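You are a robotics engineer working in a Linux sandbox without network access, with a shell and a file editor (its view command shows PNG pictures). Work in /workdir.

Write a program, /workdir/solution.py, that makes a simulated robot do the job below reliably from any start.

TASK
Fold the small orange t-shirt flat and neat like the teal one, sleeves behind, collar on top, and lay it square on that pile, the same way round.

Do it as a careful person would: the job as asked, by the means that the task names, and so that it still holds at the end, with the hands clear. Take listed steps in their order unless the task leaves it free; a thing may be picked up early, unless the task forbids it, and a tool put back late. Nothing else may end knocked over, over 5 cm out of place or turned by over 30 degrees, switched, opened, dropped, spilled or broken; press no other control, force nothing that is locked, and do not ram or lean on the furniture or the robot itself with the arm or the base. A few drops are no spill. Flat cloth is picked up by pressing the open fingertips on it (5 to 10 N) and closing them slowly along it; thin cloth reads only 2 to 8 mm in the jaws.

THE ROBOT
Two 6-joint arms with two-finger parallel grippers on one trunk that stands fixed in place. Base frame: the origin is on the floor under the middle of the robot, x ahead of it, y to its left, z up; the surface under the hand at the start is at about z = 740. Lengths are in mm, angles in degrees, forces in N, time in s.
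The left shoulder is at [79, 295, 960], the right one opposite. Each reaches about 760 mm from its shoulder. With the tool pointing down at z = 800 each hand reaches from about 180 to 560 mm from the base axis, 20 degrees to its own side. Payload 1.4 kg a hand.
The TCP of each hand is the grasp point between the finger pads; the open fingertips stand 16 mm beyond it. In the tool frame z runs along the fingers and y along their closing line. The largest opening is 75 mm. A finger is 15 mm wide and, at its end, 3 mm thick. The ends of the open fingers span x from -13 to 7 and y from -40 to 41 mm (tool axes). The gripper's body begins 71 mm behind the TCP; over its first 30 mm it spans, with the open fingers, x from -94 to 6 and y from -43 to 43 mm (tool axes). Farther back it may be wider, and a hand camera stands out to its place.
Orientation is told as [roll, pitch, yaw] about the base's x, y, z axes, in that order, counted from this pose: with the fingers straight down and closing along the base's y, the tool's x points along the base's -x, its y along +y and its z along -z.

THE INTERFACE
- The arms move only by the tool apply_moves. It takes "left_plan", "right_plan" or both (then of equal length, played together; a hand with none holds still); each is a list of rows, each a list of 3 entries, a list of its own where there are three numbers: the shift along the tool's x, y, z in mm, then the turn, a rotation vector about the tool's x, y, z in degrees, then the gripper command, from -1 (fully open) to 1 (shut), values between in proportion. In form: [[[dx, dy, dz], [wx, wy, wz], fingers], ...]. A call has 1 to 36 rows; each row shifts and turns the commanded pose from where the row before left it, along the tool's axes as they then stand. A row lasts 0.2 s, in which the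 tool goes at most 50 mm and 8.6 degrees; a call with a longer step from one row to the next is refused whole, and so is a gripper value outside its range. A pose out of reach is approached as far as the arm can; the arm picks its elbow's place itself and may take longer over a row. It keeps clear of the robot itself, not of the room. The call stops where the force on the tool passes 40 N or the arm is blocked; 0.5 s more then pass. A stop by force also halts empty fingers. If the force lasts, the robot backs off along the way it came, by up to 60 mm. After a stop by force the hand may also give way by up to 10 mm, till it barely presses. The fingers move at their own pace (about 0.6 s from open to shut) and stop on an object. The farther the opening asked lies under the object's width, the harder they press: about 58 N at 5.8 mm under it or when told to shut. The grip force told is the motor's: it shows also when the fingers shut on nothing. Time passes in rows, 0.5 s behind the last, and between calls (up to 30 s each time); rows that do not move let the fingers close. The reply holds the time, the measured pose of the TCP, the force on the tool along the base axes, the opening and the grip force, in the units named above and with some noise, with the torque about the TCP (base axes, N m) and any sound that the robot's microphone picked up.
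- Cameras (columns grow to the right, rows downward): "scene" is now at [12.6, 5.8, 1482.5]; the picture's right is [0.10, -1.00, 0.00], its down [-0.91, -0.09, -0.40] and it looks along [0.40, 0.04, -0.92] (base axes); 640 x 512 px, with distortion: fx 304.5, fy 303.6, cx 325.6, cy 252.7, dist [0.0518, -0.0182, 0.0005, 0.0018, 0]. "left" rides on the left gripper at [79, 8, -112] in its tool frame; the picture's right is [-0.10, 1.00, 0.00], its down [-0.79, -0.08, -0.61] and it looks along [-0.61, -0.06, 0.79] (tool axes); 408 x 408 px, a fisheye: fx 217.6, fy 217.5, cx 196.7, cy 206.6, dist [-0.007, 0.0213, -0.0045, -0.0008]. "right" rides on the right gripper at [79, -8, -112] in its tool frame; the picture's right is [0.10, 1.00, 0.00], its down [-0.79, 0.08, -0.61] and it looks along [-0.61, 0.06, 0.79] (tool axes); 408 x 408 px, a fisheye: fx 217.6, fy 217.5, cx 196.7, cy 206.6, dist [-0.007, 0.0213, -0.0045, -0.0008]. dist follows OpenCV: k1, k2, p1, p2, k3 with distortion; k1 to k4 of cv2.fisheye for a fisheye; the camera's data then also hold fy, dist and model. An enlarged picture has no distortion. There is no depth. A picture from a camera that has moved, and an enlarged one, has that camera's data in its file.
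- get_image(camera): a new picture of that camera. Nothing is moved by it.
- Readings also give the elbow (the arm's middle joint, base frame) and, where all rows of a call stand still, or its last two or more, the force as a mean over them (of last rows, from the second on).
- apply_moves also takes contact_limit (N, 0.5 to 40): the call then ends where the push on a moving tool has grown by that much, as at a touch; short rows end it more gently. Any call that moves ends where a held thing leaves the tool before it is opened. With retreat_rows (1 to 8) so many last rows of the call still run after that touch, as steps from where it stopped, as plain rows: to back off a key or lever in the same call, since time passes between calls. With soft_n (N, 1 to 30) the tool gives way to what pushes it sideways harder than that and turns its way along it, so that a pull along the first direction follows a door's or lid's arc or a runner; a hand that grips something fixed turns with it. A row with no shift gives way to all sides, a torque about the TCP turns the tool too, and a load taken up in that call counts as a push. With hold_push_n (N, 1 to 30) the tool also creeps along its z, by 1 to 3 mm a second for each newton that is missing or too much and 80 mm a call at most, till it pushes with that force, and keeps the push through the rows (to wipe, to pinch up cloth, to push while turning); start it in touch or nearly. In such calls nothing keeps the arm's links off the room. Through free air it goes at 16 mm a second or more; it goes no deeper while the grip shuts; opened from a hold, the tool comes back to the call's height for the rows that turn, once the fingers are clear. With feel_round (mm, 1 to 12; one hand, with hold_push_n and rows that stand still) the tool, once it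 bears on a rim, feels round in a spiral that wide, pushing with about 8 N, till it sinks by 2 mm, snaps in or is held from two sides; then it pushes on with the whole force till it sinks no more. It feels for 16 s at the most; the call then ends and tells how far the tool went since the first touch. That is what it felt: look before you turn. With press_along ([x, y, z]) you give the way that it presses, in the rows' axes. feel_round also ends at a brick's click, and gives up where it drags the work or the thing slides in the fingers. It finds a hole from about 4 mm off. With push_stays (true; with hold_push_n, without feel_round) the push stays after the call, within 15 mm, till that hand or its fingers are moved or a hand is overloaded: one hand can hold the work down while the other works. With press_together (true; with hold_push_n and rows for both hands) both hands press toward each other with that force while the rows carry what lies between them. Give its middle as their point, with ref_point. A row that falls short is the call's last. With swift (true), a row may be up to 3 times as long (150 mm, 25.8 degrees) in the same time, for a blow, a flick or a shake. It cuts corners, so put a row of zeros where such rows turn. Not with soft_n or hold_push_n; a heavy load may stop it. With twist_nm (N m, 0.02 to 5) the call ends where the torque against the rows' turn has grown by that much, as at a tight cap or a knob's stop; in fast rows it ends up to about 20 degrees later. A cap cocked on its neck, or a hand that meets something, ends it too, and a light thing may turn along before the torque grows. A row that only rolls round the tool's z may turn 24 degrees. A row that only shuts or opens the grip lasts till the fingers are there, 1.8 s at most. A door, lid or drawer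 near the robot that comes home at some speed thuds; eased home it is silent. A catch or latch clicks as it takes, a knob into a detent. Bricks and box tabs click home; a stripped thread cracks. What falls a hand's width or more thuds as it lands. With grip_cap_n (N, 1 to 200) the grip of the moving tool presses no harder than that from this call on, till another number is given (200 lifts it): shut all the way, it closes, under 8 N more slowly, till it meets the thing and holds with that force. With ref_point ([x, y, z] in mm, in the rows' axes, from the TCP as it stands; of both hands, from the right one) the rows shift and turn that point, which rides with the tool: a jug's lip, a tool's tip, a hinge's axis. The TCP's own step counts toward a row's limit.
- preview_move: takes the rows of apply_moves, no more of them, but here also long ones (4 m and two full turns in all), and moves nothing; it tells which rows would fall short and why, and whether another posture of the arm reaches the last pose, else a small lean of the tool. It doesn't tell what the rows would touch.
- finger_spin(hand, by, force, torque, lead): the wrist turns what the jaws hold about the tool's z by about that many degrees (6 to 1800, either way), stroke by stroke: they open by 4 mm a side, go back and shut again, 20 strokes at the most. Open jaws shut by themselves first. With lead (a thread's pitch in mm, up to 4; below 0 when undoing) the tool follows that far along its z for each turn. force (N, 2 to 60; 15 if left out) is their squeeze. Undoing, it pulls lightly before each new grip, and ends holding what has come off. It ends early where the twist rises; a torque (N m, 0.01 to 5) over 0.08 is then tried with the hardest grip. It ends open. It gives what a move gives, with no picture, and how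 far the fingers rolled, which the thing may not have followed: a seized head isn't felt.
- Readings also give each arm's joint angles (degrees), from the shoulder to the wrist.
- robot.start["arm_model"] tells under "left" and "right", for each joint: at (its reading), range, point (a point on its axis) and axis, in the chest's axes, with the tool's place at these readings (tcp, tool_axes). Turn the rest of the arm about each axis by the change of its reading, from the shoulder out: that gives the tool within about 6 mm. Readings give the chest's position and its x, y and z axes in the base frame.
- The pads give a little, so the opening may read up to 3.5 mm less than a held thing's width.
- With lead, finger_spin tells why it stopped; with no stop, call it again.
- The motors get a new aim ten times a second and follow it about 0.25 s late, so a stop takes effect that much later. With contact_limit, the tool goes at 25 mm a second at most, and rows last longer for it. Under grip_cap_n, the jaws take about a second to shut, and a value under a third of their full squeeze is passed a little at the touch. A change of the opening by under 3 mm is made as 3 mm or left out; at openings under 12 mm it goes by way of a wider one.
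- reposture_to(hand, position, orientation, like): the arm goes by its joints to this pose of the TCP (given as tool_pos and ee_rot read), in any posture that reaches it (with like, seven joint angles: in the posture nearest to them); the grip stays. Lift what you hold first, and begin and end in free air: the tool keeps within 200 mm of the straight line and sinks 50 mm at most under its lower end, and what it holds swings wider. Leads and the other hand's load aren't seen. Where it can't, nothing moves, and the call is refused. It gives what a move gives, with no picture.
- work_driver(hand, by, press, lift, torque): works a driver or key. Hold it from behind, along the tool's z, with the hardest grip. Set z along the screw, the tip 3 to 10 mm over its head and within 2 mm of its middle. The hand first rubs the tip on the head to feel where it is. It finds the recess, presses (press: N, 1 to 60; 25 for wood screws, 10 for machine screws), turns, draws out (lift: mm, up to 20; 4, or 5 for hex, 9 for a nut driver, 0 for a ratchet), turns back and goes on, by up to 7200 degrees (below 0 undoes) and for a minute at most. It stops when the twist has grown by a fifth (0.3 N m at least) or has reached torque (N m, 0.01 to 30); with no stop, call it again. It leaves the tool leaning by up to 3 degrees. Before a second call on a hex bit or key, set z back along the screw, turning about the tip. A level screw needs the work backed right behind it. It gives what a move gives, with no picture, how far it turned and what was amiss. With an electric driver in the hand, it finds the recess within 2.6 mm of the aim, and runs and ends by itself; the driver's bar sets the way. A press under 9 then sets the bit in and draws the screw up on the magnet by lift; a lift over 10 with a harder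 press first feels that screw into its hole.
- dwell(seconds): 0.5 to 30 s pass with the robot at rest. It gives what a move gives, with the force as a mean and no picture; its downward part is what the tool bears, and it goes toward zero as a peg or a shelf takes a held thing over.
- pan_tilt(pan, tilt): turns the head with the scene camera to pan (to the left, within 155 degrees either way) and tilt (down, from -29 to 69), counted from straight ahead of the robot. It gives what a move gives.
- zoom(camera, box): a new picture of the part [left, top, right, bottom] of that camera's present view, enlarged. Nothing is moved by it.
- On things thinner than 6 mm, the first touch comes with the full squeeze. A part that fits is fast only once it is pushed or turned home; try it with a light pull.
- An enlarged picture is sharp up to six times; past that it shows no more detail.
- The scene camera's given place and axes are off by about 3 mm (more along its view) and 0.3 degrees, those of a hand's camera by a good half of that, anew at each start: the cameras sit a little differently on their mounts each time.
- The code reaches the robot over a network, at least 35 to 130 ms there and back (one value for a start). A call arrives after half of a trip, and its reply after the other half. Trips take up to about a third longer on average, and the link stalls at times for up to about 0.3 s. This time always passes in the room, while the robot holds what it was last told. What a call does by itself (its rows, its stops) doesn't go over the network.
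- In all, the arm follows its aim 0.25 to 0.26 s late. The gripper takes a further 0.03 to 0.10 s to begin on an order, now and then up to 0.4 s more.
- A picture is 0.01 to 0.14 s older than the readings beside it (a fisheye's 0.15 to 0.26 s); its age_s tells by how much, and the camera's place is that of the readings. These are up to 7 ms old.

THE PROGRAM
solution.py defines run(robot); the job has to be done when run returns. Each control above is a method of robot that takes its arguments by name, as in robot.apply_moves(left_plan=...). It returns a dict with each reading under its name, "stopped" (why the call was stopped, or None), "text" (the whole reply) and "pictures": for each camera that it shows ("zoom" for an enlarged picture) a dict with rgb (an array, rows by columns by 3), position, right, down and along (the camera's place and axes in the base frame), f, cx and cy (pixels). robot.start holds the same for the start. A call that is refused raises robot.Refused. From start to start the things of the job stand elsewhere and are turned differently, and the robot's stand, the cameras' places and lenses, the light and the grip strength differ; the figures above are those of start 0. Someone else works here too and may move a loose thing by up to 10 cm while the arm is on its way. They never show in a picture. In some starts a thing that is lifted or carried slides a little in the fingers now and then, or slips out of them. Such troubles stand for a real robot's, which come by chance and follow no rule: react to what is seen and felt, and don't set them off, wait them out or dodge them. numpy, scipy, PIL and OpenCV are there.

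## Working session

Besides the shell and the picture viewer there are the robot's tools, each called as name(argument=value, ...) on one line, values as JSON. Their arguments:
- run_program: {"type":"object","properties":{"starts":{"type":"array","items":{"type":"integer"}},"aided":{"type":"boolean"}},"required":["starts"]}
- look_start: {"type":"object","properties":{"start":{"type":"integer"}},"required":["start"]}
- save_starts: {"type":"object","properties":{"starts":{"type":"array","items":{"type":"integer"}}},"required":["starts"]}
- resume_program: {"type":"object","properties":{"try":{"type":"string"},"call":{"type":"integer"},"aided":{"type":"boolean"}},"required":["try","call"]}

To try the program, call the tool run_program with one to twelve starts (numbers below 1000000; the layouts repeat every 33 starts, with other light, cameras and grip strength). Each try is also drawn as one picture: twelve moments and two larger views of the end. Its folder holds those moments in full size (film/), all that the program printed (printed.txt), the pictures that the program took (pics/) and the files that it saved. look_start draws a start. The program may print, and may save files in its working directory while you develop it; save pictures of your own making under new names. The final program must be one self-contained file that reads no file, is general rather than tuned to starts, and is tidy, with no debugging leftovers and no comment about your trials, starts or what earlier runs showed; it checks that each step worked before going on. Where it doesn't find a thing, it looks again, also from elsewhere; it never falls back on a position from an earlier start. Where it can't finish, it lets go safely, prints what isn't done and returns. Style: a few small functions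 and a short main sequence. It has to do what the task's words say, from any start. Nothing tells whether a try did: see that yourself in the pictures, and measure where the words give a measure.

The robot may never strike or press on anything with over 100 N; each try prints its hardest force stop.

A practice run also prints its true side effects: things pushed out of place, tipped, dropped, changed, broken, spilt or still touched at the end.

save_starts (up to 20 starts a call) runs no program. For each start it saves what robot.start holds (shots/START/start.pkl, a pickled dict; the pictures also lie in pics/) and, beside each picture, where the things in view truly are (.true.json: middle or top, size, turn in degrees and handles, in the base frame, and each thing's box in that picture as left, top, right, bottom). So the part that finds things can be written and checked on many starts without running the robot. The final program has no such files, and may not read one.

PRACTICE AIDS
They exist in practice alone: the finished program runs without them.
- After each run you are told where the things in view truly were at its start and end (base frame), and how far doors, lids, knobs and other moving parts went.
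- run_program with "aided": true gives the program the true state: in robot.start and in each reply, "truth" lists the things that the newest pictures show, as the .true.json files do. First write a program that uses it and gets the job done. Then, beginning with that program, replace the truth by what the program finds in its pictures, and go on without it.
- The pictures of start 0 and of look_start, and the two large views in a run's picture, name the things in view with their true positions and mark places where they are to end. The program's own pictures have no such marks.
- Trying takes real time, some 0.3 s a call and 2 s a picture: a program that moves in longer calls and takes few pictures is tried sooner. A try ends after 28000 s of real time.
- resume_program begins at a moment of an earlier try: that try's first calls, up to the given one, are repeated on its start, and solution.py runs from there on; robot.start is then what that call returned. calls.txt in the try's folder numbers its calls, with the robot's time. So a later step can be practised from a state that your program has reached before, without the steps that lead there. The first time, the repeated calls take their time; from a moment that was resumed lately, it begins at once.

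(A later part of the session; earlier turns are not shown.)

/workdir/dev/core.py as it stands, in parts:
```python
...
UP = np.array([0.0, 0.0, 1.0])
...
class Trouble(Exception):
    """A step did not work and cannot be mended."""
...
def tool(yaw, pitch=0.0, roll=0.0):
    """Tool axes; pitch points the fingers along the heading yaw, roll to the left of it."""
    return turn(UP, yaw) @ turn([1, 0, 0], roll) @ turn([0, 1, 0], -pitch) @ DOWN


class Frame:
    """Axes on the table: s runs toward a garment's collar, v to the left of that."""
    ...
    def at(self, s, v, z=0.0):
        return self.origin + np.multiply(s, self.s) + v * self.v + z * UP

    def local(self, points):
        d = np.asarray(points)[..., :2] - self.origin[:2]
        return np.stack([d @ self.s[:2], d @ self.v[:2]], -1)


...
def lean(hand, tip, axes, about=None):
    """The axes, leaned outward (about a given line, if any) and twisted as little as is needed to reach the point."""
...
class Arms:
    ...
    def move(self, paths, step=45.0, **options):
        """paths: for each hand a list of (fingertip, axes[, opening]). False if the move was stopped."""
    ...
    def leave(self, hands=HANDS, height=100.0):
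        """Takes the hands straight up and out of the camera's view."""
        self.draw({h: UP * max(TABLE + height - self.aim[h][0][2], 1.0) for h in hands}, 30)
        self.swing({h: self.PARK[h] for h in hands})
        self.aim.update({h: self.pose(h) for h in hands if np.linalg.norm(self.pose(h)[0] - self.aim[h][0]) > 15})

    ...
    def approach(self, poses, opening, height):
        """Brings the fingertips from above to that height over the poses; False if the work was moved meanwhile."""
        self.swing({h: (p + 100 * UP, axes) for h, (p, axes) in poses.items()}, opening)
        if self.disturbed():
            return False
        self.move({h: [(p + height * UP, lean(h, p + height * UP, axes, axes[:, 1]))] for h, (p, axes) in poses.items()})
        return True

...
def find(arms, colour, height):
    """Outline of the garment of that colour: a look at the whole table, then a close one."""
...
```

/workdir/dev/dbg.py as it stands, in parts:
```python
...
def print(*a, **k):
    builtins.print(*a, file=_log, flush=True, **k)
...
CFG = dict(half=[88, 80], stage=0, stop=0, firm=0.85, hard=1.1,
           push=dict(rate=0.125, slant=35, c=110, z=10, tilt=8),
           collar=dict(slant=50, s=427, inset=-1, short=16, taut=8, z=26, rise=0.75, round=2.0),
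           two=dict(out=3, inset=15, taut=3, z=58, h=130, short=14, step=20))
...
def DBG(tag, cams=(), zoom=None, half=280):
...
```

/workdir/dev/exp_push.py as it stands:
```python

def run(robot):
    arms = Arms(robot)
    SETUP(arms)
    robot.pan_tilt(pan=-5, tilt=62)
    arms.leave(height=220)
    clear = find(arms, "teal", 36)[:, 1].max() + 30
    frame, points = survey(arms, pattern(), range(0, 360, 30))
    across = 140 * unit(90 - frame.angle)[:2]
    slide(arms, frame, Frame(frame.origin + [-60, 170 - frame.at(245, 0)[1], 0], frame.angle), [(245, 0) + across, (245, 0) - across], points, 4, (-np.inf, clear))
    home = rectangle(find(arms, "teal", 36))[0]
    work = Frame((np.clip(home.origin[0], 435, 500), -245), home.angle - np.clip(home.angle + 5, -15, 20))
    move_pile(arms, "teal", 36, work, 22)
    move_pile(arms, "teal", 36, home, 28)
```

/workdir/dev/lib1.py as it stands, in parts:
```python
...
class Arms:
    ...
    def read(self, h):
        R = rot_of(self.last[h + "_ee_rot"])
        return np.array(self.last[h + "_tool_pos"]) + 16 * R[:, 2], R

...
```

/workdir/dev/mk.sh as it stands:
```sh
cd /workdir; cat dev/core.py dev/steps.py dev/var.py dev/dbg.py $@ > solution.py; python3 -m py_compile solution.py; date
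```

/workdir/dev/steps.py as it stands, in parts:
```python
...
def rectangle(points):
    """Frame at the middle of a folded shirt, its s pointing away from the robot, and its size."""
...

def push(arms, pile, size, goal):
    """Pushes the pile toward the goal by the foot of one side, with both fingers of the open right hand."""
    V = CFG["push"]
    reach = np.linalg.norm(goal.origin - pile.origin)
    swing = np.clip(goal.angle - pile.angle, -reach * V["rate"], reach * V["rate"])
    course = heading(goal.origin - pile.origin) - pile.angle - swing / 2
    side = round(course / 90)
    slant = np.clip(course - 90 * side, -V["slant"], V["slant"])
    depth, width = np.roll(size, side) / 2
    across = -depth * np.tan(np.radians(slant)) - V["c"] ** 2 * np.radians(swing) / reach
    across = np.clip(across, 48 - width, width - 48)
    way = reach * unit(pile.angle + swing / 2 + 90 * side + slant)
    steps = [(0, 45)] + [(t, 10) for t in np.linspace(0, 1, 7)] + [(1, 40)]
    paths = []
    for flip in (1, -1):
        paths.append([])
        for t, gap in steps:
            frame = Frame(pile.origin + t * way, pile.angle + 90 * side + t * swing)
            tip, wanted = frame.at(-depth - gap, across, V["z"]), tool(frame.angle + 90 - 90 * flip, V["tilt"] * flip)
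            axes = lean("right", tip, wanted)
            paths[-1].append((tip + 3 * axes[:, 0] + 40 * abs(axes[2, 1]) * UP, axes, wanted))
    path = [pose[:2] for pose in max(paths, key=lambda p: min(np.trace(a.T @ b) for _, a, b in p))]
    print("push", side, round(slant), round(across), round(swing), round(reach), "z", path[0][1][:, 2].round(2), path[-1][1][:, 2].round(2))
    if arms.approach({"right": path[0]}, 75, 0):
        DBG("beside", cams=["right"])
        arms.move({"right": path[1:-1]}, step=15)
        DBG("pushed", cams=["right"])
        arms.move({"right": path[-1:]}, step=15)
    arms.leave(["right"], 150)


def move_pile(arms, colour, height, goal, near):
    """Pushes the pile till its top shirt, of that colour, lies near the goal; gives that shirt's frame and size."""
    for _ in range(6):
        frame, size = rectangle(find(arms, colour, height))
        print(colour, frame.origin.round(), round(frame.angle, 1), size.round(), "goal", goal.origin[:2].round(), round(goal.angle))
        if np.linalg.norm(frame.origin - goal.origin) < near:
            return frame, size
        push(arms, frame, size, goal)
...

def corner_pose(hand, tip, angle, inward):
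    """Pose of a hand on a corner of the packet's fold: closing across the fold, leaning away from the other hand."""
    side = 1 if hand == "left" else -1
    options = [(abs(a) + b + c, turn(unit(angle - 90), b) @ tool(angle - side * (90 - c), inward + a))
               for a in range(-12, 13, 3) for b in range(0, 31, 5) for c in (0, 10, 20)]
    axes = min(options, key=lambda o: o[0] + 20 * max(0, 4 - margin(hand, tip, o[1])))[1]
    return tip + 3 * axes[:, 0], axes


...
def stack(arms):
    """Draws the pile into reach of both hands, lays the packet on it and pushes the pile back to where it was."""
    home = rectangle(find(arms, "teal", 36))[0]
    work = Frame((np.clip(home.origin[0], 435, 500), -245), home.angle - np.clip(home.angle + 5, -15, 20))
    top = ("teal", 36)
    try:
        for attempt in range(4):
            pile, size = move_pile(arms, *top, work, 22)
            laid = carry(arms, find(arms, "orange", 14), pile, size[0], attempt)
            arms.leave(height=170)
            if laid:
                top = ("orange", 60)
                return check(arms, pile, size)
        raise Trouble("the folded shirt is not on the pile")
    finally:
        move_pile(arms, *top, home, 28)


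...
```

```bash
cd /workdir; for s in 32 18 19 6 21 25 24 14 15 11 5 23; do echo "== $s"; grep -v -E "^(\{|frame|slid)" runs/040_start$s/log.txt | cut -c1-130; done
```

```text
== 32
teal [ 301. -503.  740.] -3.8 [219. 189.] goal [ 435. -245.] -5
push 1 -23 41 -1 291 z [ 0.01  0.14 -0.99] [ 0.01  0.14 -0.99]
beside t=28/162 | r [ 253 -641  756] e[ 2 -4  5] F[-1  1 -1] w74.8
pushed t=34/176 | r [ 381 -345  745] e[-4 -3 -5] F[ 0 -1  0] w74.8
teal [ 410. -249.  740.] -7.1 [219. 183.] goal [ 435. -245.] -5
push 0 16 -44 2 25 z [ 0.14 -0.02 -0.99] [ 0.14 -0.01 -0.99]
  stopped: None ["right hand out of reach, approached as far as the arm can: row 3 (row 3: the arm would meet the robot's body; sh
beside t=44/195 | r [ 253 -271  755] e[0 0 0] F[0 0 1] w74.8
  stopped: None ["right hand out of reach, approached as far as the arm can: row 1 (row 1: the arm would meet the robot's body; sh
pushed t=45/198 | r [ 252 -272  753] e[0 0 0] F[-1  0  0] w74.8
  stopped: None ["right hand out of reach, approached as far as the arm can: row 1 (row 1: the arm would meet the robot's body; sh
teal [ 410. -249.  740.] -7.1 [219. 183.] goal [ 435. -245.] -5
push 0 16 -44 2 25 z [ 0.14 -0.02 -0.99] [ 0.14 -0.01 -0.99]
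beside t=55/215 | r [ 251 -269  754] e[2 4 5] F[0 0 1] w74.8
pushed t=58/221 | r [ 303 -278  751] e[-7  0  1] F[-1  1  0] w74.8
teal [ 434. -251.  740.] -7.1 [219. 183.] goal [ 435. -245.] -5
teal [ 434. -251.  740.] -7.1 [220. 183.] goal [ 301. -503.] -4
push -1 -22 35 3 285 z [-0.02 -0.14 -0.99] [-0.01 -0.14 -0.99]
beside t=70/242 | r [ 487 -120  759] e[2 3 9] F[ 0 -1  0] w74.8
pushed t=76/255 | r [ 343 -405  751] e[0 2 1] F[ 1  1 -1] w74.8
teal [ 387. -500.  740.] -1.4 [219. 188.] goal [ 301. -503.] -4
push -2 5 -3 -2 86 z [ 0.15 -0.12 -0.98] [-0.14  0.01 -0.99]
beside t=88/273 | r [ 538 -501  760] e[-1  0  6] F[-1  1  0] w74.8
pushed t=90/280 | r [ 431 -511  758] e[13 -3  8] F[ 5 -2  2] w74.8
teal [ 306. -501.  740.] -5.3 [219. 189.] goal [ 301. -503.] -4
== 18
teal [ 354. -287.  740.] -11.4 [219. 183.] goal [ 435. -245.] -5
push 0 35 -43 6 92 z [ 0.14 -0.03 -0.99] [ 0.14 -0.01 -0.99]
  stopped: None ["right hand out of reach, approached as far as the arm can: row 9 (row 9: the arm would meet the robot's body; sh
  stopped: None ["right hand out of reach, approached as far as the arm can: row 1 (row 1: the arm would meet the robot's body; sh
beside t=29/132 | r [ 223 -350  879] e[0 0 0] F[2 0 1] w74.8
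  stopped: None ["right hand out of reach, approached as far as the arm can: row 1 (row 1: the arm would meet the robot's body; sh
pushed t=30/135 | r [ 223 -350  879] e[0 0 0] F[1 0 0] w74.8
  stopped: None ["right hand out of reach, approached as far as the arm can: row 1 (row 1: the arm would meet the robot's body; sh
teal [ 354. -287.  740.] -11.5 [219. 183.] goal [ 435. -245.] -5
push 0 35 -43 6 92 z [ 0.14 -0.03 -0.99] [ 0.14 -0.01 -0.99]
  stopped: None ["right hand out of reach, approached as far as the arm can: row 9 (row 9: the arm would meet the robot's body; sh
  stopped: None ["right hand out of reach, approached as far as the arm can: row 1 (row 1: the arm would meet the robot's body; sh
beside t=38/150 | r [ 223 -348  881] e[0 0 0] F[1 0 0] w74.8
  stopped: None ["right hand out of reach, approached as far as the arm can: row 1 (row 1: the arm would meet the robot's body; sh
pushed t=38/152 | r [ 223 -348  880] e[0 0 0] F[ 0 -1  0] w74.8
  stopped: None ["right hand out of reach, approached as far as the arm can: row 1 (row 1: the arm would meet the robot's body; sh
teal [ 354. -287.  740.] -11.5 [219. 183.] goal [ 435. -245.] -5
push 0 35 -43 6 92 z [ 0.14 -0.03 -0.99] [ 0.14 -0.01 -0.99]
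  stopped: None ["right hand out of reach, approached as far as the arm can: row 9 (row 9: the arm would meet the robot's body; sh
  stopped: None ["right hand out of reach, approached as far as the arm can: row 1 (row 1: the arm would meet the robot's body; sh
beside t=46/166 | r [ 223 -351  880] e[0 0 0] F[ 1 -1  0] w74.8
  stopped: None ["right hand out of reach, approached as far as the arm can: row 1 (row 1: the arm would meet the robot's body; sh
pushed t=47/168 | r [ 223 -351  877] e[0 0 0] F[ 0 -1  0] w74.8
  stopped: None ["right hand out of reach, approached as far as the arm can: row 1 (row 1: the arm would meet the robot's body; sh
teal [ 354. -287.  740.] -11.5 [219. 183.] goal [ 435. -245.] -5
push 0 35 -43 6 92 z [ 0.14 -0.03 -0.99] [ 0.14 -0.01 -0.99]
  stopped: None ["right hand out of reach, approached as far as the arm can: row 9 (row 9: the arm would meet the robot's body; sh
  stopped: None ["right hand out of reach, approached as far as the arm can: row 1 (row 1: the arm would meet the robot's body; sh
beside t=54/182 | r [ 223 -349  879] e[0 0 0] F[ 0 -1  0] w74.8
  stopped: None ["right hand out of reach, approached as far as the arm can: row 1 (row 1: the arm would meet the robot's body; sh
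pushed t=55/184 | r [ 223 -349  878] e[0 0 0] F[0 0 0] w74.8
  stopped: None ["right hand out of reach, approached as far as the arm can: row 1 (row 1: the arm would meet the robot's body; sh
teal [ 354. -287.  740.] -11.5 [219. 183.] goal [ 435. -245.] -5
push 0 35 -43 6 92 z [ 0.14 -0.03 -0.99] [ 0.14 -0.01 -0.99]
  stopped: None ["right hand out of reach, approached as far as the arm can: row 9 (row 9: the arm would meet the robot's body; sh
  stopped: None ["right hand out of reach, approached as far as the arm can: row 1 (row 1: the arm would meet the robot's body; sh
beside t=62/197 | r [ 223 -351  879] e[0 0 0] F[ 1 -1  1] w74.8
  stopped: None ["right hand out of reach, approached as far as the arm can: row 1 (row 1: the arm would meet the robot's body; sh
pushed t=63/199 | r [ 223 -351  879] e[0 0 0] F[ 1 -1  0] w74.8
  stopped: None ["right hand out of reach, approached as far as the arm can: row 1 (row 1: the arm would meet the robot's body; sh
teal [ 354. -287.  740.] -11.5 [219. 183.] goal [ 435. -245.] -5
push 0 35 -43 6 92 z [ 0.14 -0.03 -0.99] [ 0.14 -0.01 -0.99]
  stopped: None ["right hand out of reach, approached as far as the arm can: row 9 (row 9: the arm would meet the robot's body; sh
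  stopped: None ["right hand out of reach, approached as far as the arm can: row 1 (row 1: the arm would meet the robot's body; sh
beside t=71/212 | r [ 222 -349  879] e[0 0 0] F[1 0 1] w74.8
  stopped: None ["right hand out of reach, approached as far as the arm can: row 1 (row 1: the arm would meet the robot's body; sh
pushed t=72/215 | r [ 222 -349  879] e[0 0 0] F[1 0 0] w74.8
  stopped: None ["right hand out of reach, approached as far as the arm can: row 1 (row 1: the arm would meet the robot's body; sh
== 19
teal [ 345. -375.  740.] 25.3 [218. 189.] goal [ 435. -245.] 5
push 0 35 -46 -20 158 z [ 0.13  0.06 -0.99] [ 0.14  0.01 -0.99]
beside t=29/140 | r [ 226 -488  755] e[ 3 -4  5] F[0 0 1] w75.0
pushed t=33/149 | r [ 321 -312  750] e[-7 -1  0] F[-2  0  1] w75.0
teal [ 442. -328.  740.] 3.2 [218. 186.] goal [ 435. -245.] 5
push 1 1 -7 2 83 z [-0.01  0.14 -0.99] [-0.01  0.14 -0.99]
beside t=43/168 | r [ 459 -466  756] e[ 2 -3  6] F[-2  0  0] w75.0
pushed t=45/175 | r [ 450 -348  748] e[-1 -4 -2] F[ 2  0 -1] w75.0
teal [ 441. -259.  740.] -1.5 [217. 183.] goal [ 435. -245.] 5
teal [ 441. -259.  740.] -1.5 [217. 183.] goal [ 345. -375.] 25
push -2 35 -43 19 150 z [ 0.27  0.06 -0.96] [-0.13 -0.04 -0.99]
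beside t=57/199 | r [ 591 -219  757] e[-1  0  5] F[-4 -1  0] w75.0
pushed t=61/207 | r [ 454 -275  761] e[26 11 10] F[5 2 5] w75.0
teal [ 316. -308.  740.] 0.4 [218. 185.] goal [ 345. -375.] 25
push -1 18 -57 9 72 z [ 0.   -0.14 -0.99] [ 0.02 -0.14 -0.99]
beside t=73/228 | r [ 263 -172  753] e[4 2 3] F[-1  0  1] w75.0
pushed t=75/234 | r [ 270 -283  748] e[-2  3 -3] F[ 0  0 -1] w75.0
teal [ 352. -389.  740.] 22.8 [218. 190.] goal [ 345. -375.] 25
== 6
teal [ 440. -281.  740.] -28.1 [218. 179.] goal [ 440. -245.] -13
push 1 26 -61 4 36 z [ 0.07  0.12 -0.99] [ 0.06  0.13 -0.99]
beside t=31/140 | r [ 433 -434  756] e[ 4 -2  6] F[-2  0  1] w75.0
pushed t=34/146 | r [ 453 -369  753] e[-1 -5  3] F[-2 -1  1] w75.0
teal [ 448. -244.  740.] -26.5 [218. 179.] goal [ 440. -245.] -13
teal [ 448. -244.  740.] -26.5 [218. 179.] goal [ 440. -281.] -28
push -1 15 -14 -2 38 z [ 0.  -0.1 -1. ] [-0.07 -0.12 -0.99]
beside t=48/170 | r [ 496 -118  755] e[2 2 3] F[ 0 -1  0] w75.0
pushed t=50/175 | r [ 472 -185  745] e[ 0  4 -6] F[-1  1  0] w75.0
teal [ 443. -271.  740.] -27.1 [218. 180.] goal [ 440. -281.] -28
== 21
teal [ 447. -332.  740.] 31.8 [221. 191.] goal [ 447. -245.] 12
push 1 -26 62 -11 87 z [-0.07  0.12 -0.99] [-0.05  0.13 -0.99]
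beside t=29/118 | r [ 464 -483  757] e[-2 -1  7] F[-4  2  1] w75.0
pushed t=32/126 | r [ 424 -369  746] e[-1 -6 -4] F[ 1 -2  0] w75.0
teal [ 448. -260.  740.] 22.4 [221. 189.] goal [ 447. -245.] 12
teal [ 448. -260.  740.] 22.4 [221. 189.] goal [ 447. -332.] 32
push -1 -28 23 9 72 z [ 0.05 -0.13 -0.99] [ 0.07 -0.12 -0.99]
beside t=43/148 | r [ 416 -115  757] e[1 4 8] F[0 0 1] w75.0
pushed t=46/154 | r [ 415 -218  752] e[ 4 11  2] F[2 2 2] w75.0
teal [ 460. -322.  740.] 34.2 [221. 191.] goal [ 447. -332.] 32
== 25
teal [ 553. -479.  740.] 18.8 [219. 192.] goal [ 500. -245.] -1
push 1 4 11 -20 240 z [ 0.31 -0.08 -0.95] [ 0.    0.14 -0.99]
beside t=30/158 | r [ 592 -624  783] e[ 5 -5 20] F[-3  1  2] w74.4
pushed t=35/169 | r [ 497 -367  755] e[ 10 -13   6] F[ 4 -2  1] w74.6
teal [ 528. -257.  740.] -8.7 [219. 182.] goal [ 500. -245.] -1
push 2 -16 5 4 30 z [ 0.53  0.04 -0.85] [ 0.44  0.05 -0.9 ]
beside t=48/192 | r [ 684 -284  763] e[ 6  0 10] F[-6  0  1] w74.4
pushed t=51/198 | r [ 627 -264  757] e[11 -4  5] F[0 0 0] w74.4
teal [ 492. -242.  740.] -10.0 [219. 182.] goal [ 500. -245.] -1
teal [ 492. -242.  740.] -10.0 [219. 182.] goal [ 553. -479.] 19
push -1 10 -41 29 244 z [-0.02 -0.14 -0.99] [ 0.05 -0.13 -0.99]
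beside t=64/223 | r [ 479 -102  759] e[3 2 8] F[0 0 1] w74.4
pushed t=69/234 | r [ 484 -394  747] e[ 2  6 -3] F[ 1  1 -1] w74.4
teal [ 539. -472.  740.] 17.7 [219. 191.] goal [ 553. -479.] 19
== 24
teal [ 433. -549.  740.] -5.2 [220. 188.] goal [ 435. -245.] -5
push 1 5 -8 0 304 z [ 0.23 -0.09 -0.97] [ 0.01  0.14 -0.99]
beside t=28/183 | r [ 428 -686  763] e[-1  0  4] F[-2  2  1] w74.6
pushed t=34/196 | r [ 448 -360  758] e[ 14 -13   8] F[ 2 -4  4] w74.6
teal [ 477. -255.  740.] -20.0 [219. 180.] goal [ 435. -245.] -5
push 2 5 -35 5 43 z [ 0.38  0.07 -0.92] [ 0.21  0.07 -0.98]
beside t=46/214 | r [ 631 -272  761] e[-1  1  4] F[-1  0  1] w74.6
pushed t=48/219 | r [ 563 -243  752] e[ 7 -3 -2] F[3 0 0] w74.6
teal [ 435. -243.  740.] -15.1 [219. 181.] goal [ 435. -245.] -5
teal [ 435. -243.  740.] -15.1 [219. 181.] goal [ 433. -549.] -5
push -1 10 -22 10 306 z [-0.04 -0.13 -0.99] [-0.01 -0.14 -0.99]
beside t=61/242 | r [ 452 -107  756] e[4 2 6] F[0 0 0] w74.6
pushed t=68/256 | r [ 417 -446  746] e[-3  4 -5] F[1 0 0] w74.6
teal [ 421. -529.  740.] -2.4 [219. 188.] goal [ 433. -549.] -5
== 14
teal [ 440. -491.  740.] -23.0 [223. 186.] goal [ 440. -245.] -8
push 1 16 -39 15 246 z [ 0.05  0.13 -0.99] [ 0.02  0.14 -0.99]
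beside t=30/181 | r [ 422 -641  758] e[ 1 -5  8] F[-1  2  1] w74.9
pushed t=35/191 | r [ 467 -364  752] e[ 3 -9  2] F[ 3 -1  1] w74.9
teal [ 460. -252.  740.] -10.9 [222. 184.] goal [ 440. -245.] -8
teal [ 460. -252.  740.] -10.9 [222. 184.] goal [ 440. -491.] -23
push -1 12 -9 -12 240 z [-0.03 -0.14 -0.99] [-0.05 -0.13 -0.99]
beside t=49/214 | r [ 478 -120  759] e[ 2 -2  8] F[0 0 1] w74.9
pushed t=54/226 | r [ 472 -393  750] e[2 4 0] F[-2  1  0] w74.9
teal [ 406. -471.  740.] -22.2 [223. 186.] goal [ 440. -491.] -23
push 0 -8 21 -1 40 z [ 0.13 -0.05 -0.99] [ 0.13 -0.05 -0.99]
beside t=65/246 | r [ 271 -393  755] e[ 5 -2  6] F[0 0 2] w74.9
pushed t=68/252 | r [ 330 -422  752] e[-4  1  3] F[-2  1  2] w74.9
teal [ 444. -485.  740.] -19.5 [223. 187.] goal [ 440. -491.] -23
== 15
strays 9 t=12/22 | l [501 272 844] e[2 2 4] F[-3  0  0] w0.0 | r [497 -11 845] e[-2  0  5] F[ 0 -1  0] w0.0
teal [ 540. -338.  740.] 11.1 [219. 188.] goal [ 500. -245.] -5
push 1 19 -5 -13 102 z [ 0.07  0.1  -0.99] [ 0.    0.14 -0.99]
beside t=31/108 | r [ 570 -477  757] e[-3 -1  4] F[-1  0  0] w75.1
pushed t=34/116 | r [ 511 -362  754] e[  8 -10   4] F[-2 -1  2] w75.1
teal [ 522. -259.  740.] -9.1 [219. 183.] goal [ 500. -245.] -5
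push 2 -24 23 3 26 z [ 0.5   0.02 -0.87] [ 0.44  0.03 -0.9 ]
beside t=47/138 | r [ 665 -307  753] e[-4 -1  1] F[-3  0  0] w75.1
pushed t=50/144 | r [ 619 -281  758] e[ 5 -1  6] F[-2  0  0] w75.1
teal [ 487. -249.  740.] -7.6 [219. 183.] goal [ 500. -245.] -5
teal [ 487. -249.  740.] -7.6 [219. 183.] goal [ 541. -338.] 11
push -1 32 -61 13 104 z [-0.02 -0.14 -0.99] [ 0.01 -0.14 -0.99]
beside t=63/167 | r [ 447 -103  757] e[3 5 6] F[0 0 1] w75.1
pushed t=67/181 | r [ 467 -241  744] e[-4  5 -6] F[0 0 0] w75.1
teal [ 509. -333.  740.] -6.6 [219. 185.] goal [ 541. -338.] 11
push 0 -4 -18 4 32 z [ 0.14 -0.02 -0.99] [ 0.14 -0.01 -0.99]
beside t=78/199 | r [ 355 -336  752] e[ 5 -3  3] F[1 0 0] w75.1
pushed t=81/204 | r [ 412 -349  752] e[-5  2  2] F[-1  1  1] w75.1
teal [ 534. -336.  740.] -4.1 [219. 185.] goal [ 541. -338.] 11
== 11
teal [ 332. -451.  740.] 18.8 [218. 189.] goal [ 435. -245.] -1
push 1 -35 61 -20 230 z [-0.04  0.13 -0.99] [ 0.    0.14 -0.99]
beside t=26/145 | r [ 318 -605  757] e[-1 -4  6] F[0 0 0] w74.7
pushed t=31/156 | r [ 367 -347  747] e[-4 -3 -4] F[ 2  0 -2] w74.7
teal [ 422. -248.  740.] -1.3 [218. 182.] goal [ 435. -245.] -1
teal [ 422. -248.  740.] -1.3 [218. 182.] goal [ 333. -451.] 19
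push -1 -32 38 20 222 z [-0.   -0.14 -0.99] [ 0.04 -0.13 -0.99]
beside t=43/180 | r [ 465 -112  757] e[1 4 7] F[0 1 1] w74.7
pushed t=48/190 | r [ 335 -344  748] e[-2  3 -2] F[ 0  0 -1] w74.7
teal [ 388. -430.  740.] 24.6 [217. 189.] goal [ 333. -451.] 19
push -2 -1 22 -6 59 z [ 0.01 -0.08 -1.  ] [-0.13 -0.04 -0.99]
beside t=60/212 | r [ 534 -386  758] e[0 1 5] F[-5  1  1] w74.7
pushed t=63/217 | r [ 450 -432  746] e[ 1  2 -5] F[ 3  0 -1] w74.7
teal [ 337. -447.  740.] 17.8 [218. 189.] goal [ 333. -451.] 19
== 5
teal [ 420. -557.  740.] 19.3 [219. 193.] goal [ 435. -245.] -1
push 1 -12 34 -20 313 z [ 0.24 -0.17 -0.96] [ 0.    0.14 -0.99]
beside t=28/148 | r [ 435 -702  763] e[ 1 -2  7] F[-2  2  1] w74.5
pushed t=34/161 | r [ 399 -353  746] e[-1 -4 -5] F[ 2 -2  3] w74.5
teal [ 426. -258.  740.] -4.3 [219. 185.] goal [ 435. -245.] -1
teal [ 426. -258.  740.] -4.3 [219. 185.] goal [ 420. -557.] 19
push -1 -9 -3 24 300 z [-0.01 -0.14 -0.99] [ 0.05 -0.13 -0.99]
beside t=45/183 | r [ 436 -115  755] e[3 3 5] F[-1  0  1] w74.5
pushed t=51/195 | r [ 382 -452  751] e[-1  7  2] F[-2  1  1] w74.5
teal [ 474. -534.  740.] 23.2 [219. 194.] goal [ 420. -557.] 19
push -2 2 10 -4 58 z [ 0.17 -0.15 -0.97] [ 0.03 -0.11 -0.99]
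beside t=61/211 | r [ 621 -478  761] e[-1  2  2] F[-3  0  1] w74.5
pushed t=64/217 | r [ 546 -521  757] e[8 5 6] F[-4  4  1] w74.5
teal [ 417. -572.  740.] 27.0 [219. 194.] goal [ 420. -557.] 19
== 23
teal [ 357. -330.  740.] 1.6 [220. 186.] goal [ 435. -245.] -5
push 1 -35 62 -7 115 z [-0.    0.14 -0.99] [ 0.01  0.14 -0.99]
beside t=28/141 | r [ 299 -470  754] e[ 0 -4  4] F[-1  1  1] w75.0
pushed t=32/150 | r [ 352 -334  748] e[-4 -2 -3] F[ 0 -1  0] w75.0
teal [ 413. -250.  740.] -6.0 [220. 184.] goal [ 435. -245.] -5
push 0 18 -44 1 22 z [ 0.14 -0.01 -0.99] [ 0.14 -0.01 -0.99]
beside t=41/166 | r [ 254 -275  754] e[3 2 4] F[1 0 1] w75.0
pushed t=43/172 | r [ 302 -277  752] e[-7  1  3] F[-2  0  1] w75.0
teal [ 436. -253.  740.] -4.9 [220. 184.] goal [ 435. -245.] -5
teal [ 436. -253.  740.] -4.9 [220. 184.] goal [ 357. -330.] 2
push -1 -35 52 7 110 z [-0.01 -0.14 -0.99] [ 0.   -0.14 -0.99]
beside t=55/195 | r [ 500 -121  756] e[1 2 6] F[3 2 0] w75.0
pushed t=58/203 | r [ 420 -236  749] e[ 0  4 -2] F[ 2  3 -1] w75.0
teal [ 409. -335.  740.] 3.7 [220. 188.] goal [ 357. -330.] 2
push 2 -8 25 -2 52 z [ 0.14 -0.04 -0.99] [-0.07 -0.01 -1.  ]
beside t=70/222 | r [ 563 -349  757] e[0 1 6] F[-6  1  0] w75.0
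pushed t=73/228 | r [ 478 -349  747] e[ 3  2 -4] F[ 4  0 -1] w74.9
teal [ 358. -337.  740.] 5.0 [220. 188.] goal [ 357. -330.] 2
```

```bash
cd /workdir/dev; python3 - <<'E'
s=open('steps.py').read()
old=s[s.index('def push(arms'):s.index('def corner_pose')]
new='''def push(arms, pile, size, goal):
    """Pushes the pile toward the goal by the foot of a long side; tacks if the goal lies too far along that side."""
    V = CFG["push"]
    slope, most = V["slope"], abs(goal.origin[1] - pile.origin[1]) / 8
    swing = np.clip(goal.angle - pile.angle, -most, most)
    midway = Frame(pile.origin, pile.angle + swing / 2)
    along, aside = midway.local(goal.origin)
    if abs(along) > slope * abs(aside) + 15:
        aside = (aside + np.copysign(along / slope, -420 - pile.origin[1])) / 2
    along, side = np.clip(along, -slope * abs(aside), slope * abs(aside)), np.sign(aside)
    spot = np.clip((side * V["c"] ** 2 * np.radians(swing) - along * size[1] / 2) / abs(aside), -60, 60)
    path = []
    for t, gap, z in [(0, 40, 0)] + [(t, 7, V["z"]) for t in np.linspace(0, 1, 7)] + [(1, 40, 15)]:
        frame = Frame(midway.at(t * along, t * aside), pile.angle + t * swing)
        tip = frame.at(spot, -side * (size[1] / 2 + gap), z)
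        axes = lean("right", tip, tool(frame.angle - 90, V["tilt"] if side < 0 else -12))
        path.append((tip + 25 * abs(axes[2, 1]) * UP, axes))
    print("push", round(along), round(aside), round(spot), round(swing), "z", path[0][1][:, 2].round(2), path[-1][1][:, 2].round(2))
    if arms.approach({"right": path[0]}, 75, 0):
        DBG("beside", cams=["right"])
        arms.move({"right": path[1:-1]}, step=15)
        DBG("pushed", cams=["right"])
        arms.move({"right": path[-1:]}, step=15)
    arms.leave(["right"], 150)


def move_pile(arms, colour, height, goal, near):
    """Pushes the pile till its top shirt, of that colour, lies near the goal; gives that shirt's frame and size."""
    for _ in range(7):
        frame, size = rectangle(find(arms, colour, height))
        print(colour, frame.origin.round(), round(frame.angle, 1), size.round(), "goal", goal.origin[:2].round(), round(goal.angle))
        if np.all(np.abs(frame.origin - goal.origin)[:2] < near):
            return frame, size
        push(arms, frame, size, goal)
    raise Trouble("the pile could not be pushed into place")


'''
s=s.replace(old,new)
s=s.replace("np.clip(home.origin[0], 435, 500), -245","np.clip(home.origin[0], 455, 490), -245").replace("*top, work, 22)","*top, work, (32, 22))").replace("*top, home, 28)","*top, home, (26, 22))")
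open('steps.py','w').write(s)
s=open('exp_push.py').read()
s=s.replace("435, 500","455, 490").replace("work, 22)","work, (32, 22))").replace("home, 28)","home, (26, 22))")
open('exp_push.py','w').write(s)
s=open('dbg.py').read()
s=s.replace("push=dict(rate=0.125, slant=35, c=110, z=10, tilt=8)","push=dict(slope=0.65, c=100, z=7, tilt=28)")
open('dbg.py','w').write(s)
E
cd ..; bash dev/mk.sh dev/exp_push.py
```

```text
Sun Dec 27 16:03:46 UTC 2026
```

run_program(starts=[32,18,19,25,24,15,11,5])

```text
start 32: the program crashed; ended at 157 s after 132 calls; force stops 1, the hardest at 40 N; side effects: none; picture: runs/041_start32/film.png
truly, at the start (base frame, mm): small orange t-shirt middle [429.0, -59.0, 742.0], its own corners (two of the hem, then the upper outer ends) [[671.0, 92.0, 742.0], [649.0, -240.0, 742.0], [297.0, -303.0, 743.0], [331.0, 201.0, 743.0]], the middle of its top edge [227.0, -45.0, 742.0], 100% lying open; folded teal t-shirt middle [307.0, -510.0, 771.0], turned 87.0 degrees; folded yellow t-shirt middle [297.0, -498.0, 750.0], turned 84.0 degrees
truly, at the end (base frame, mm): small orange t-shirt middle [370.0, 154.0, 742.0], its own corners (two of the hem, then the upper outer ends) [[606.0, 310.0, 742.0], [591.0, -22.0, 742.0], [250.0, -93.0, 742.0], [269.0, 411.0, 742.0]], the middle of its top edge [172.0, 163.0, 742.0], 100% lying open; folded teal t-shirt middle [339.0, -497.0, 771.0], turned 84.0 degrees; folded yellow t-shirt middle [328.0, -489.0, 750.0], turned 85.0 degrees
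Traceback (most recent call last):
  File "solution.py", line 709, in run
    move_pile(arms, "teal", 36, home, (26, 22))
    ~~~~~~~~~^^^^^^^^^^^^^^^^^^^^^^^^^^^^^^^^^^
  File "solution.py", line 553, in move_pile
    raise Trouble("the pile could not be pushed into place")
<run_path>.Trouble: the pile could not be pushed into place

start 18: the program crashed; ended at 164 s after 132 calls; force stops 0; side effects: none; picture: runs/041_start18/film.png
truly, at the start (base frame, mm): small orange t-shirt middle [445.0, 132.0, 742.0], its own corners (two of the hem, then the upper outer ends) [[654.0, 326.0, 742.0], [695.0, -5.0, 742.0], [362.0, -133.0, 743.0], [300.0, 368.0, 743.0]], the middle of its top edge [244.0, 107.0, 742.0], 100% lying open; folded teal t-shirt middle [355.0, -295.0, 771.0], turned 78.0 degrees; folded yellow t-shirt middle [347.0, -282.0, 750.0], turned 76.0 degrees
truly, at the end (base frame, mm): small orange t-shirt middle [391.0, 161.0, 742.0], its own corners (two of the hem, then the upper outer ends) [[594.0, 357.0, 742.0], [636.0, 27.0, 742.0], [328.0, -102.0, 742.0], [246.0, 394.0, 741.0]], the middle of its top edge [197.0, 131.0, 742.0], 100% lying open; folded teal t-shirt middle [380.0, -329.0, 771.0], turned 78.0 degrees; folded yellow t-shirt middle [368.0, -315.0, 750.0], turned 74.0 degrees
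Traceback (most recent call last):
  File "solution.py", line 709, in run
    move_pile(arms, "teal", 36, home, (26, 22))
    ~~~~~~~~~^^^^^^^^^^^^^^^^^^^^^^^^^^^^^^^^^^
  File "solution.py", line 553, in move_pile
    raise Trouble("the pile could not be pushed into place")
<run_path>.Trouble: the pile could not be pushed into place

start 19: the program crashed; ended at 148 s after 121 calls; force stops 0; side effects: none; picture: runs/041_start19/film.png
truly, at the start (base frame, mm): small orange t-shirt middle [440.0, 53.0, 742.0], its own corners (two of the hem, then the upper outer ends) [[666.0, 226.0, 742.0], [677.0, -107.0, 742.0], [333.0, -203.0, 743.0], [317.0, 301.0, 743.0]], the middle of its top edge [237.0, 46.0, 742.0], 100% lying open; folded teal t-shirt middle [355.0, -374.0, 771.0], turned 115.0 degrees; folded yellow t-shirt middle [343.0, -369.0, 750.0], turned 113.0 degrees
truly, at the end (base frame, mm): small orange t-shirt middle [381.0, 168.0, 742.0], its own corners (two of the hem, then the upper outer ends) [[602.0, 344.0, 742.0], [617.0, 12.0, 742.0], [276.0, -88.0, 741.0], [263.0, 416.0, 742.0]], the middle of its top edge [181.0, 162.0, 742.0], 100% lying open; folded teal t-shirt middle [387.0, -384.0, 771.0], turned 102.0 degrees; folded yellow t-shirt middle [379.0, -386.0, 750.0], turned 102.0 degrees
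Traceback (most recent call last):
  File "solution.py", line 709, in run
    move_pile(arms, "teal", 36, home, (26, 22))
    ~~~~~~~~~^^^^^^^^^^^^^^^^^^^^^^^^^^^^^^^^^^
  File "solution.py", line 553, in move_pile
    raise Trouble("the pile could not be pushed into place")
<run_path>.Trouble: the pile could not be pushed into place

start 25: the program ran to its end; ended at 85 s after 68 calls; force stops 0; side effects: none; picture: runs/041_start25/film.png
truly, at the start (base frame, mm): small orange t-shirt middle [511.0, -51.0, 742.0], its own corners (two of the hem, then the upper outer ends) [[764.0, 81.0, 742.0], [717.0, -249.0, 742.0], [362.0, -285.0, 743.0], [433.0, 215.0, 743.0]], the middle of its top edge [310.0, -23.0, 742.0], 100% lying open; folded teal t-shirt middle [558.0, -482.0, 771.0], turned 110.0 degrees; folded yellow t-shirt middle [545.0, -480.0, 750.0], turned 107.0 degrees
truly, at the end (base frame, mm): small orange t-shirt middle [453.0, 158.0, 742.0], its own corners (two of the hem, then the upper outer ends) [[695.0, 292.0, 742.0], [656.0, -39.0, 742.0], [315.0, -73.0, 741.0], [378.0, 423.0, 742.0]], the middle of its top edge [258.0, 186.0, 742.0], 100% lying open

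start 24: the program ran to its end; ended at 58 s after 46 calls; force stops 0; side effects: none; picture: runs/041_start24/film.png
truly, at the start (base frame, mm): small orange t-shirt middle [487.0, -34.0, 742.0], its own corners (two of the hem, then the upper outer ends) [[698.0, 158.0, 742.0], [736.0, -173.0, 742.0], [401.0, -298.0, 743.0], [344.0, 204.0, 743.0]], the middle of its top edge [285.0, -57.0, 742.0], 100% lying open
truly, at the end (base frame, mm): small orange t-shirt middle [426.0, 162.0, 742.0], its own corners (two of the hem, then the upper outer ends) [[634.0, 355.0, 742.0], [671.0, 24.0, 742.0], [347.0, -103.0, 742.0], [285.0, 397.0, 741.0]], the middle of its top edge [229.0, 136.0, 742.0], 100% lying open; folded teal t-shirt middle [448.0, -541.0, 771.0], turned 90.0 degrees; folded yellow t-shirt middle [437.0, -530.0, 750.0], turned 89.0 degrees

start 15: the program ran to its end; ended at 83 s after 68 calls; force stops 0; side effects: none; picture: runs/041_start15/film.png
truly, at the start (base frame, mm): small orange t-shirt middle [520.0, 131.0, 742.0], its own corners (two of the hem, then the upper outer ends) [[713.0, 341.0, 742.0], [781.0, 15.0, 742.0], [459.0, -140.0, 743.0], [356.0, 355.0, 743.0]], the middle of its top edge [321.0, 90.0, 742.0], 100% lying open; folded teal t-shirt middle [552.0, -340.0, 771.0], turned 101.0 degrees; folded yellow t-shirt middle [539.0, -341.0, 750.0], turned 99.0 degrees
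truly, at the end (base frame, mm): small orange t-shirt middle [462.0, 170.0, 742.0], its own corners (two of the hem, then the upper outer ends) [[647.0, 385.0, 742.0], [724.0, 62.0, 742.0], [410.0, -102.0, 742.0], [299.0, 390.0, 741.0]], the middle of its top edge [268.0, 124.0, 742.0], 100% lying open

start 11: the program ran to its end; ended at 106 s after 90 calls; force stops 0; side effects: none; picture: runs/041_start11/film.png
truly, at the start (base frame, mm): small orange t-shirt middle [427.0, -14.0, 742.0], its own corners (two of the hem, then the upper outer ends) [[623.0, 193.0, 742.0], [686.0, -134.0, 742.0], [362.0, -284.0, 743.0], [267.0, 212.0, 743.0]], the middle of its top edge [228.0, -53.0, 742.0], 100% lying open; folded teal t-shirt middle [333.0, -455.0, 771.0], turned 109.0 degrees; folded yellow t-shirt middle [320.0, -454.0, 750.0], turned 107.0 degrees
truly, at the end (base frame, mm): small orange t-shirt middle [371.0, 163.0, 742.0], its own corners (two of the hem, then the upper outer ends) [[563.0, 370.0, 742.0], [621.0, 42.0, 742.0], [305.0, -107.0, 742.0], [222.0, 389.0, 742.0]], the middle of its top edge [177.0, 127.0, 742.0], 100% lying open; folded teal t-shirt middle [355.0, -452.0, 771.0], turned 108.0 degrees; folded yellow t-shirt middle [341.0, -451.0, 750.0], turned 108.0 degrees

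start 5: the program ran to its end; ended at 81 s after 68 calls; force stops 0; side effects: none; picture: runs/041_start5/film.png
truly, at the start (base frame, mm): small orange t-shirt middle [420.0, -47.0, 742.0], its own corners (two of the hem, then the upper outer ends) [[676.0, 78.0, 742.0], [620.0, -250.0, 742.0], [265.0, -277.0, 743.0], [349.0, 221.0, 743.0]], the middle of its top edge [220.0, -13.0, 742.0], 100% lying open; folded teal t-shirt middle [420.0, -565.0, 771.0], turned 110.0 degrees; folded yellow t-shirt middle [407.0, -564.0, 750.0], turned 107.0 degrees
truly, at the end (base frame, mm): small orange t-shirt middle [359.0, 159.0, 742.0], its own corners (two of the hem, then the upper outer ends) [[612.0, 286.0, 742.0], [558.0, -42.0, 742.0], [209.0, -71.0, 741.0], [290.0, 426.0, 741.0]], the middle of its top edge [161.0, 192.0, 742.0], 100% lying open; folded teal t-shirt middle [438.0, -546.0, 771.0], turned 110.0 degrees; folded yellow t-shirt middle [430.0, -542.0, 750.0], turned 113.0 degrees
```

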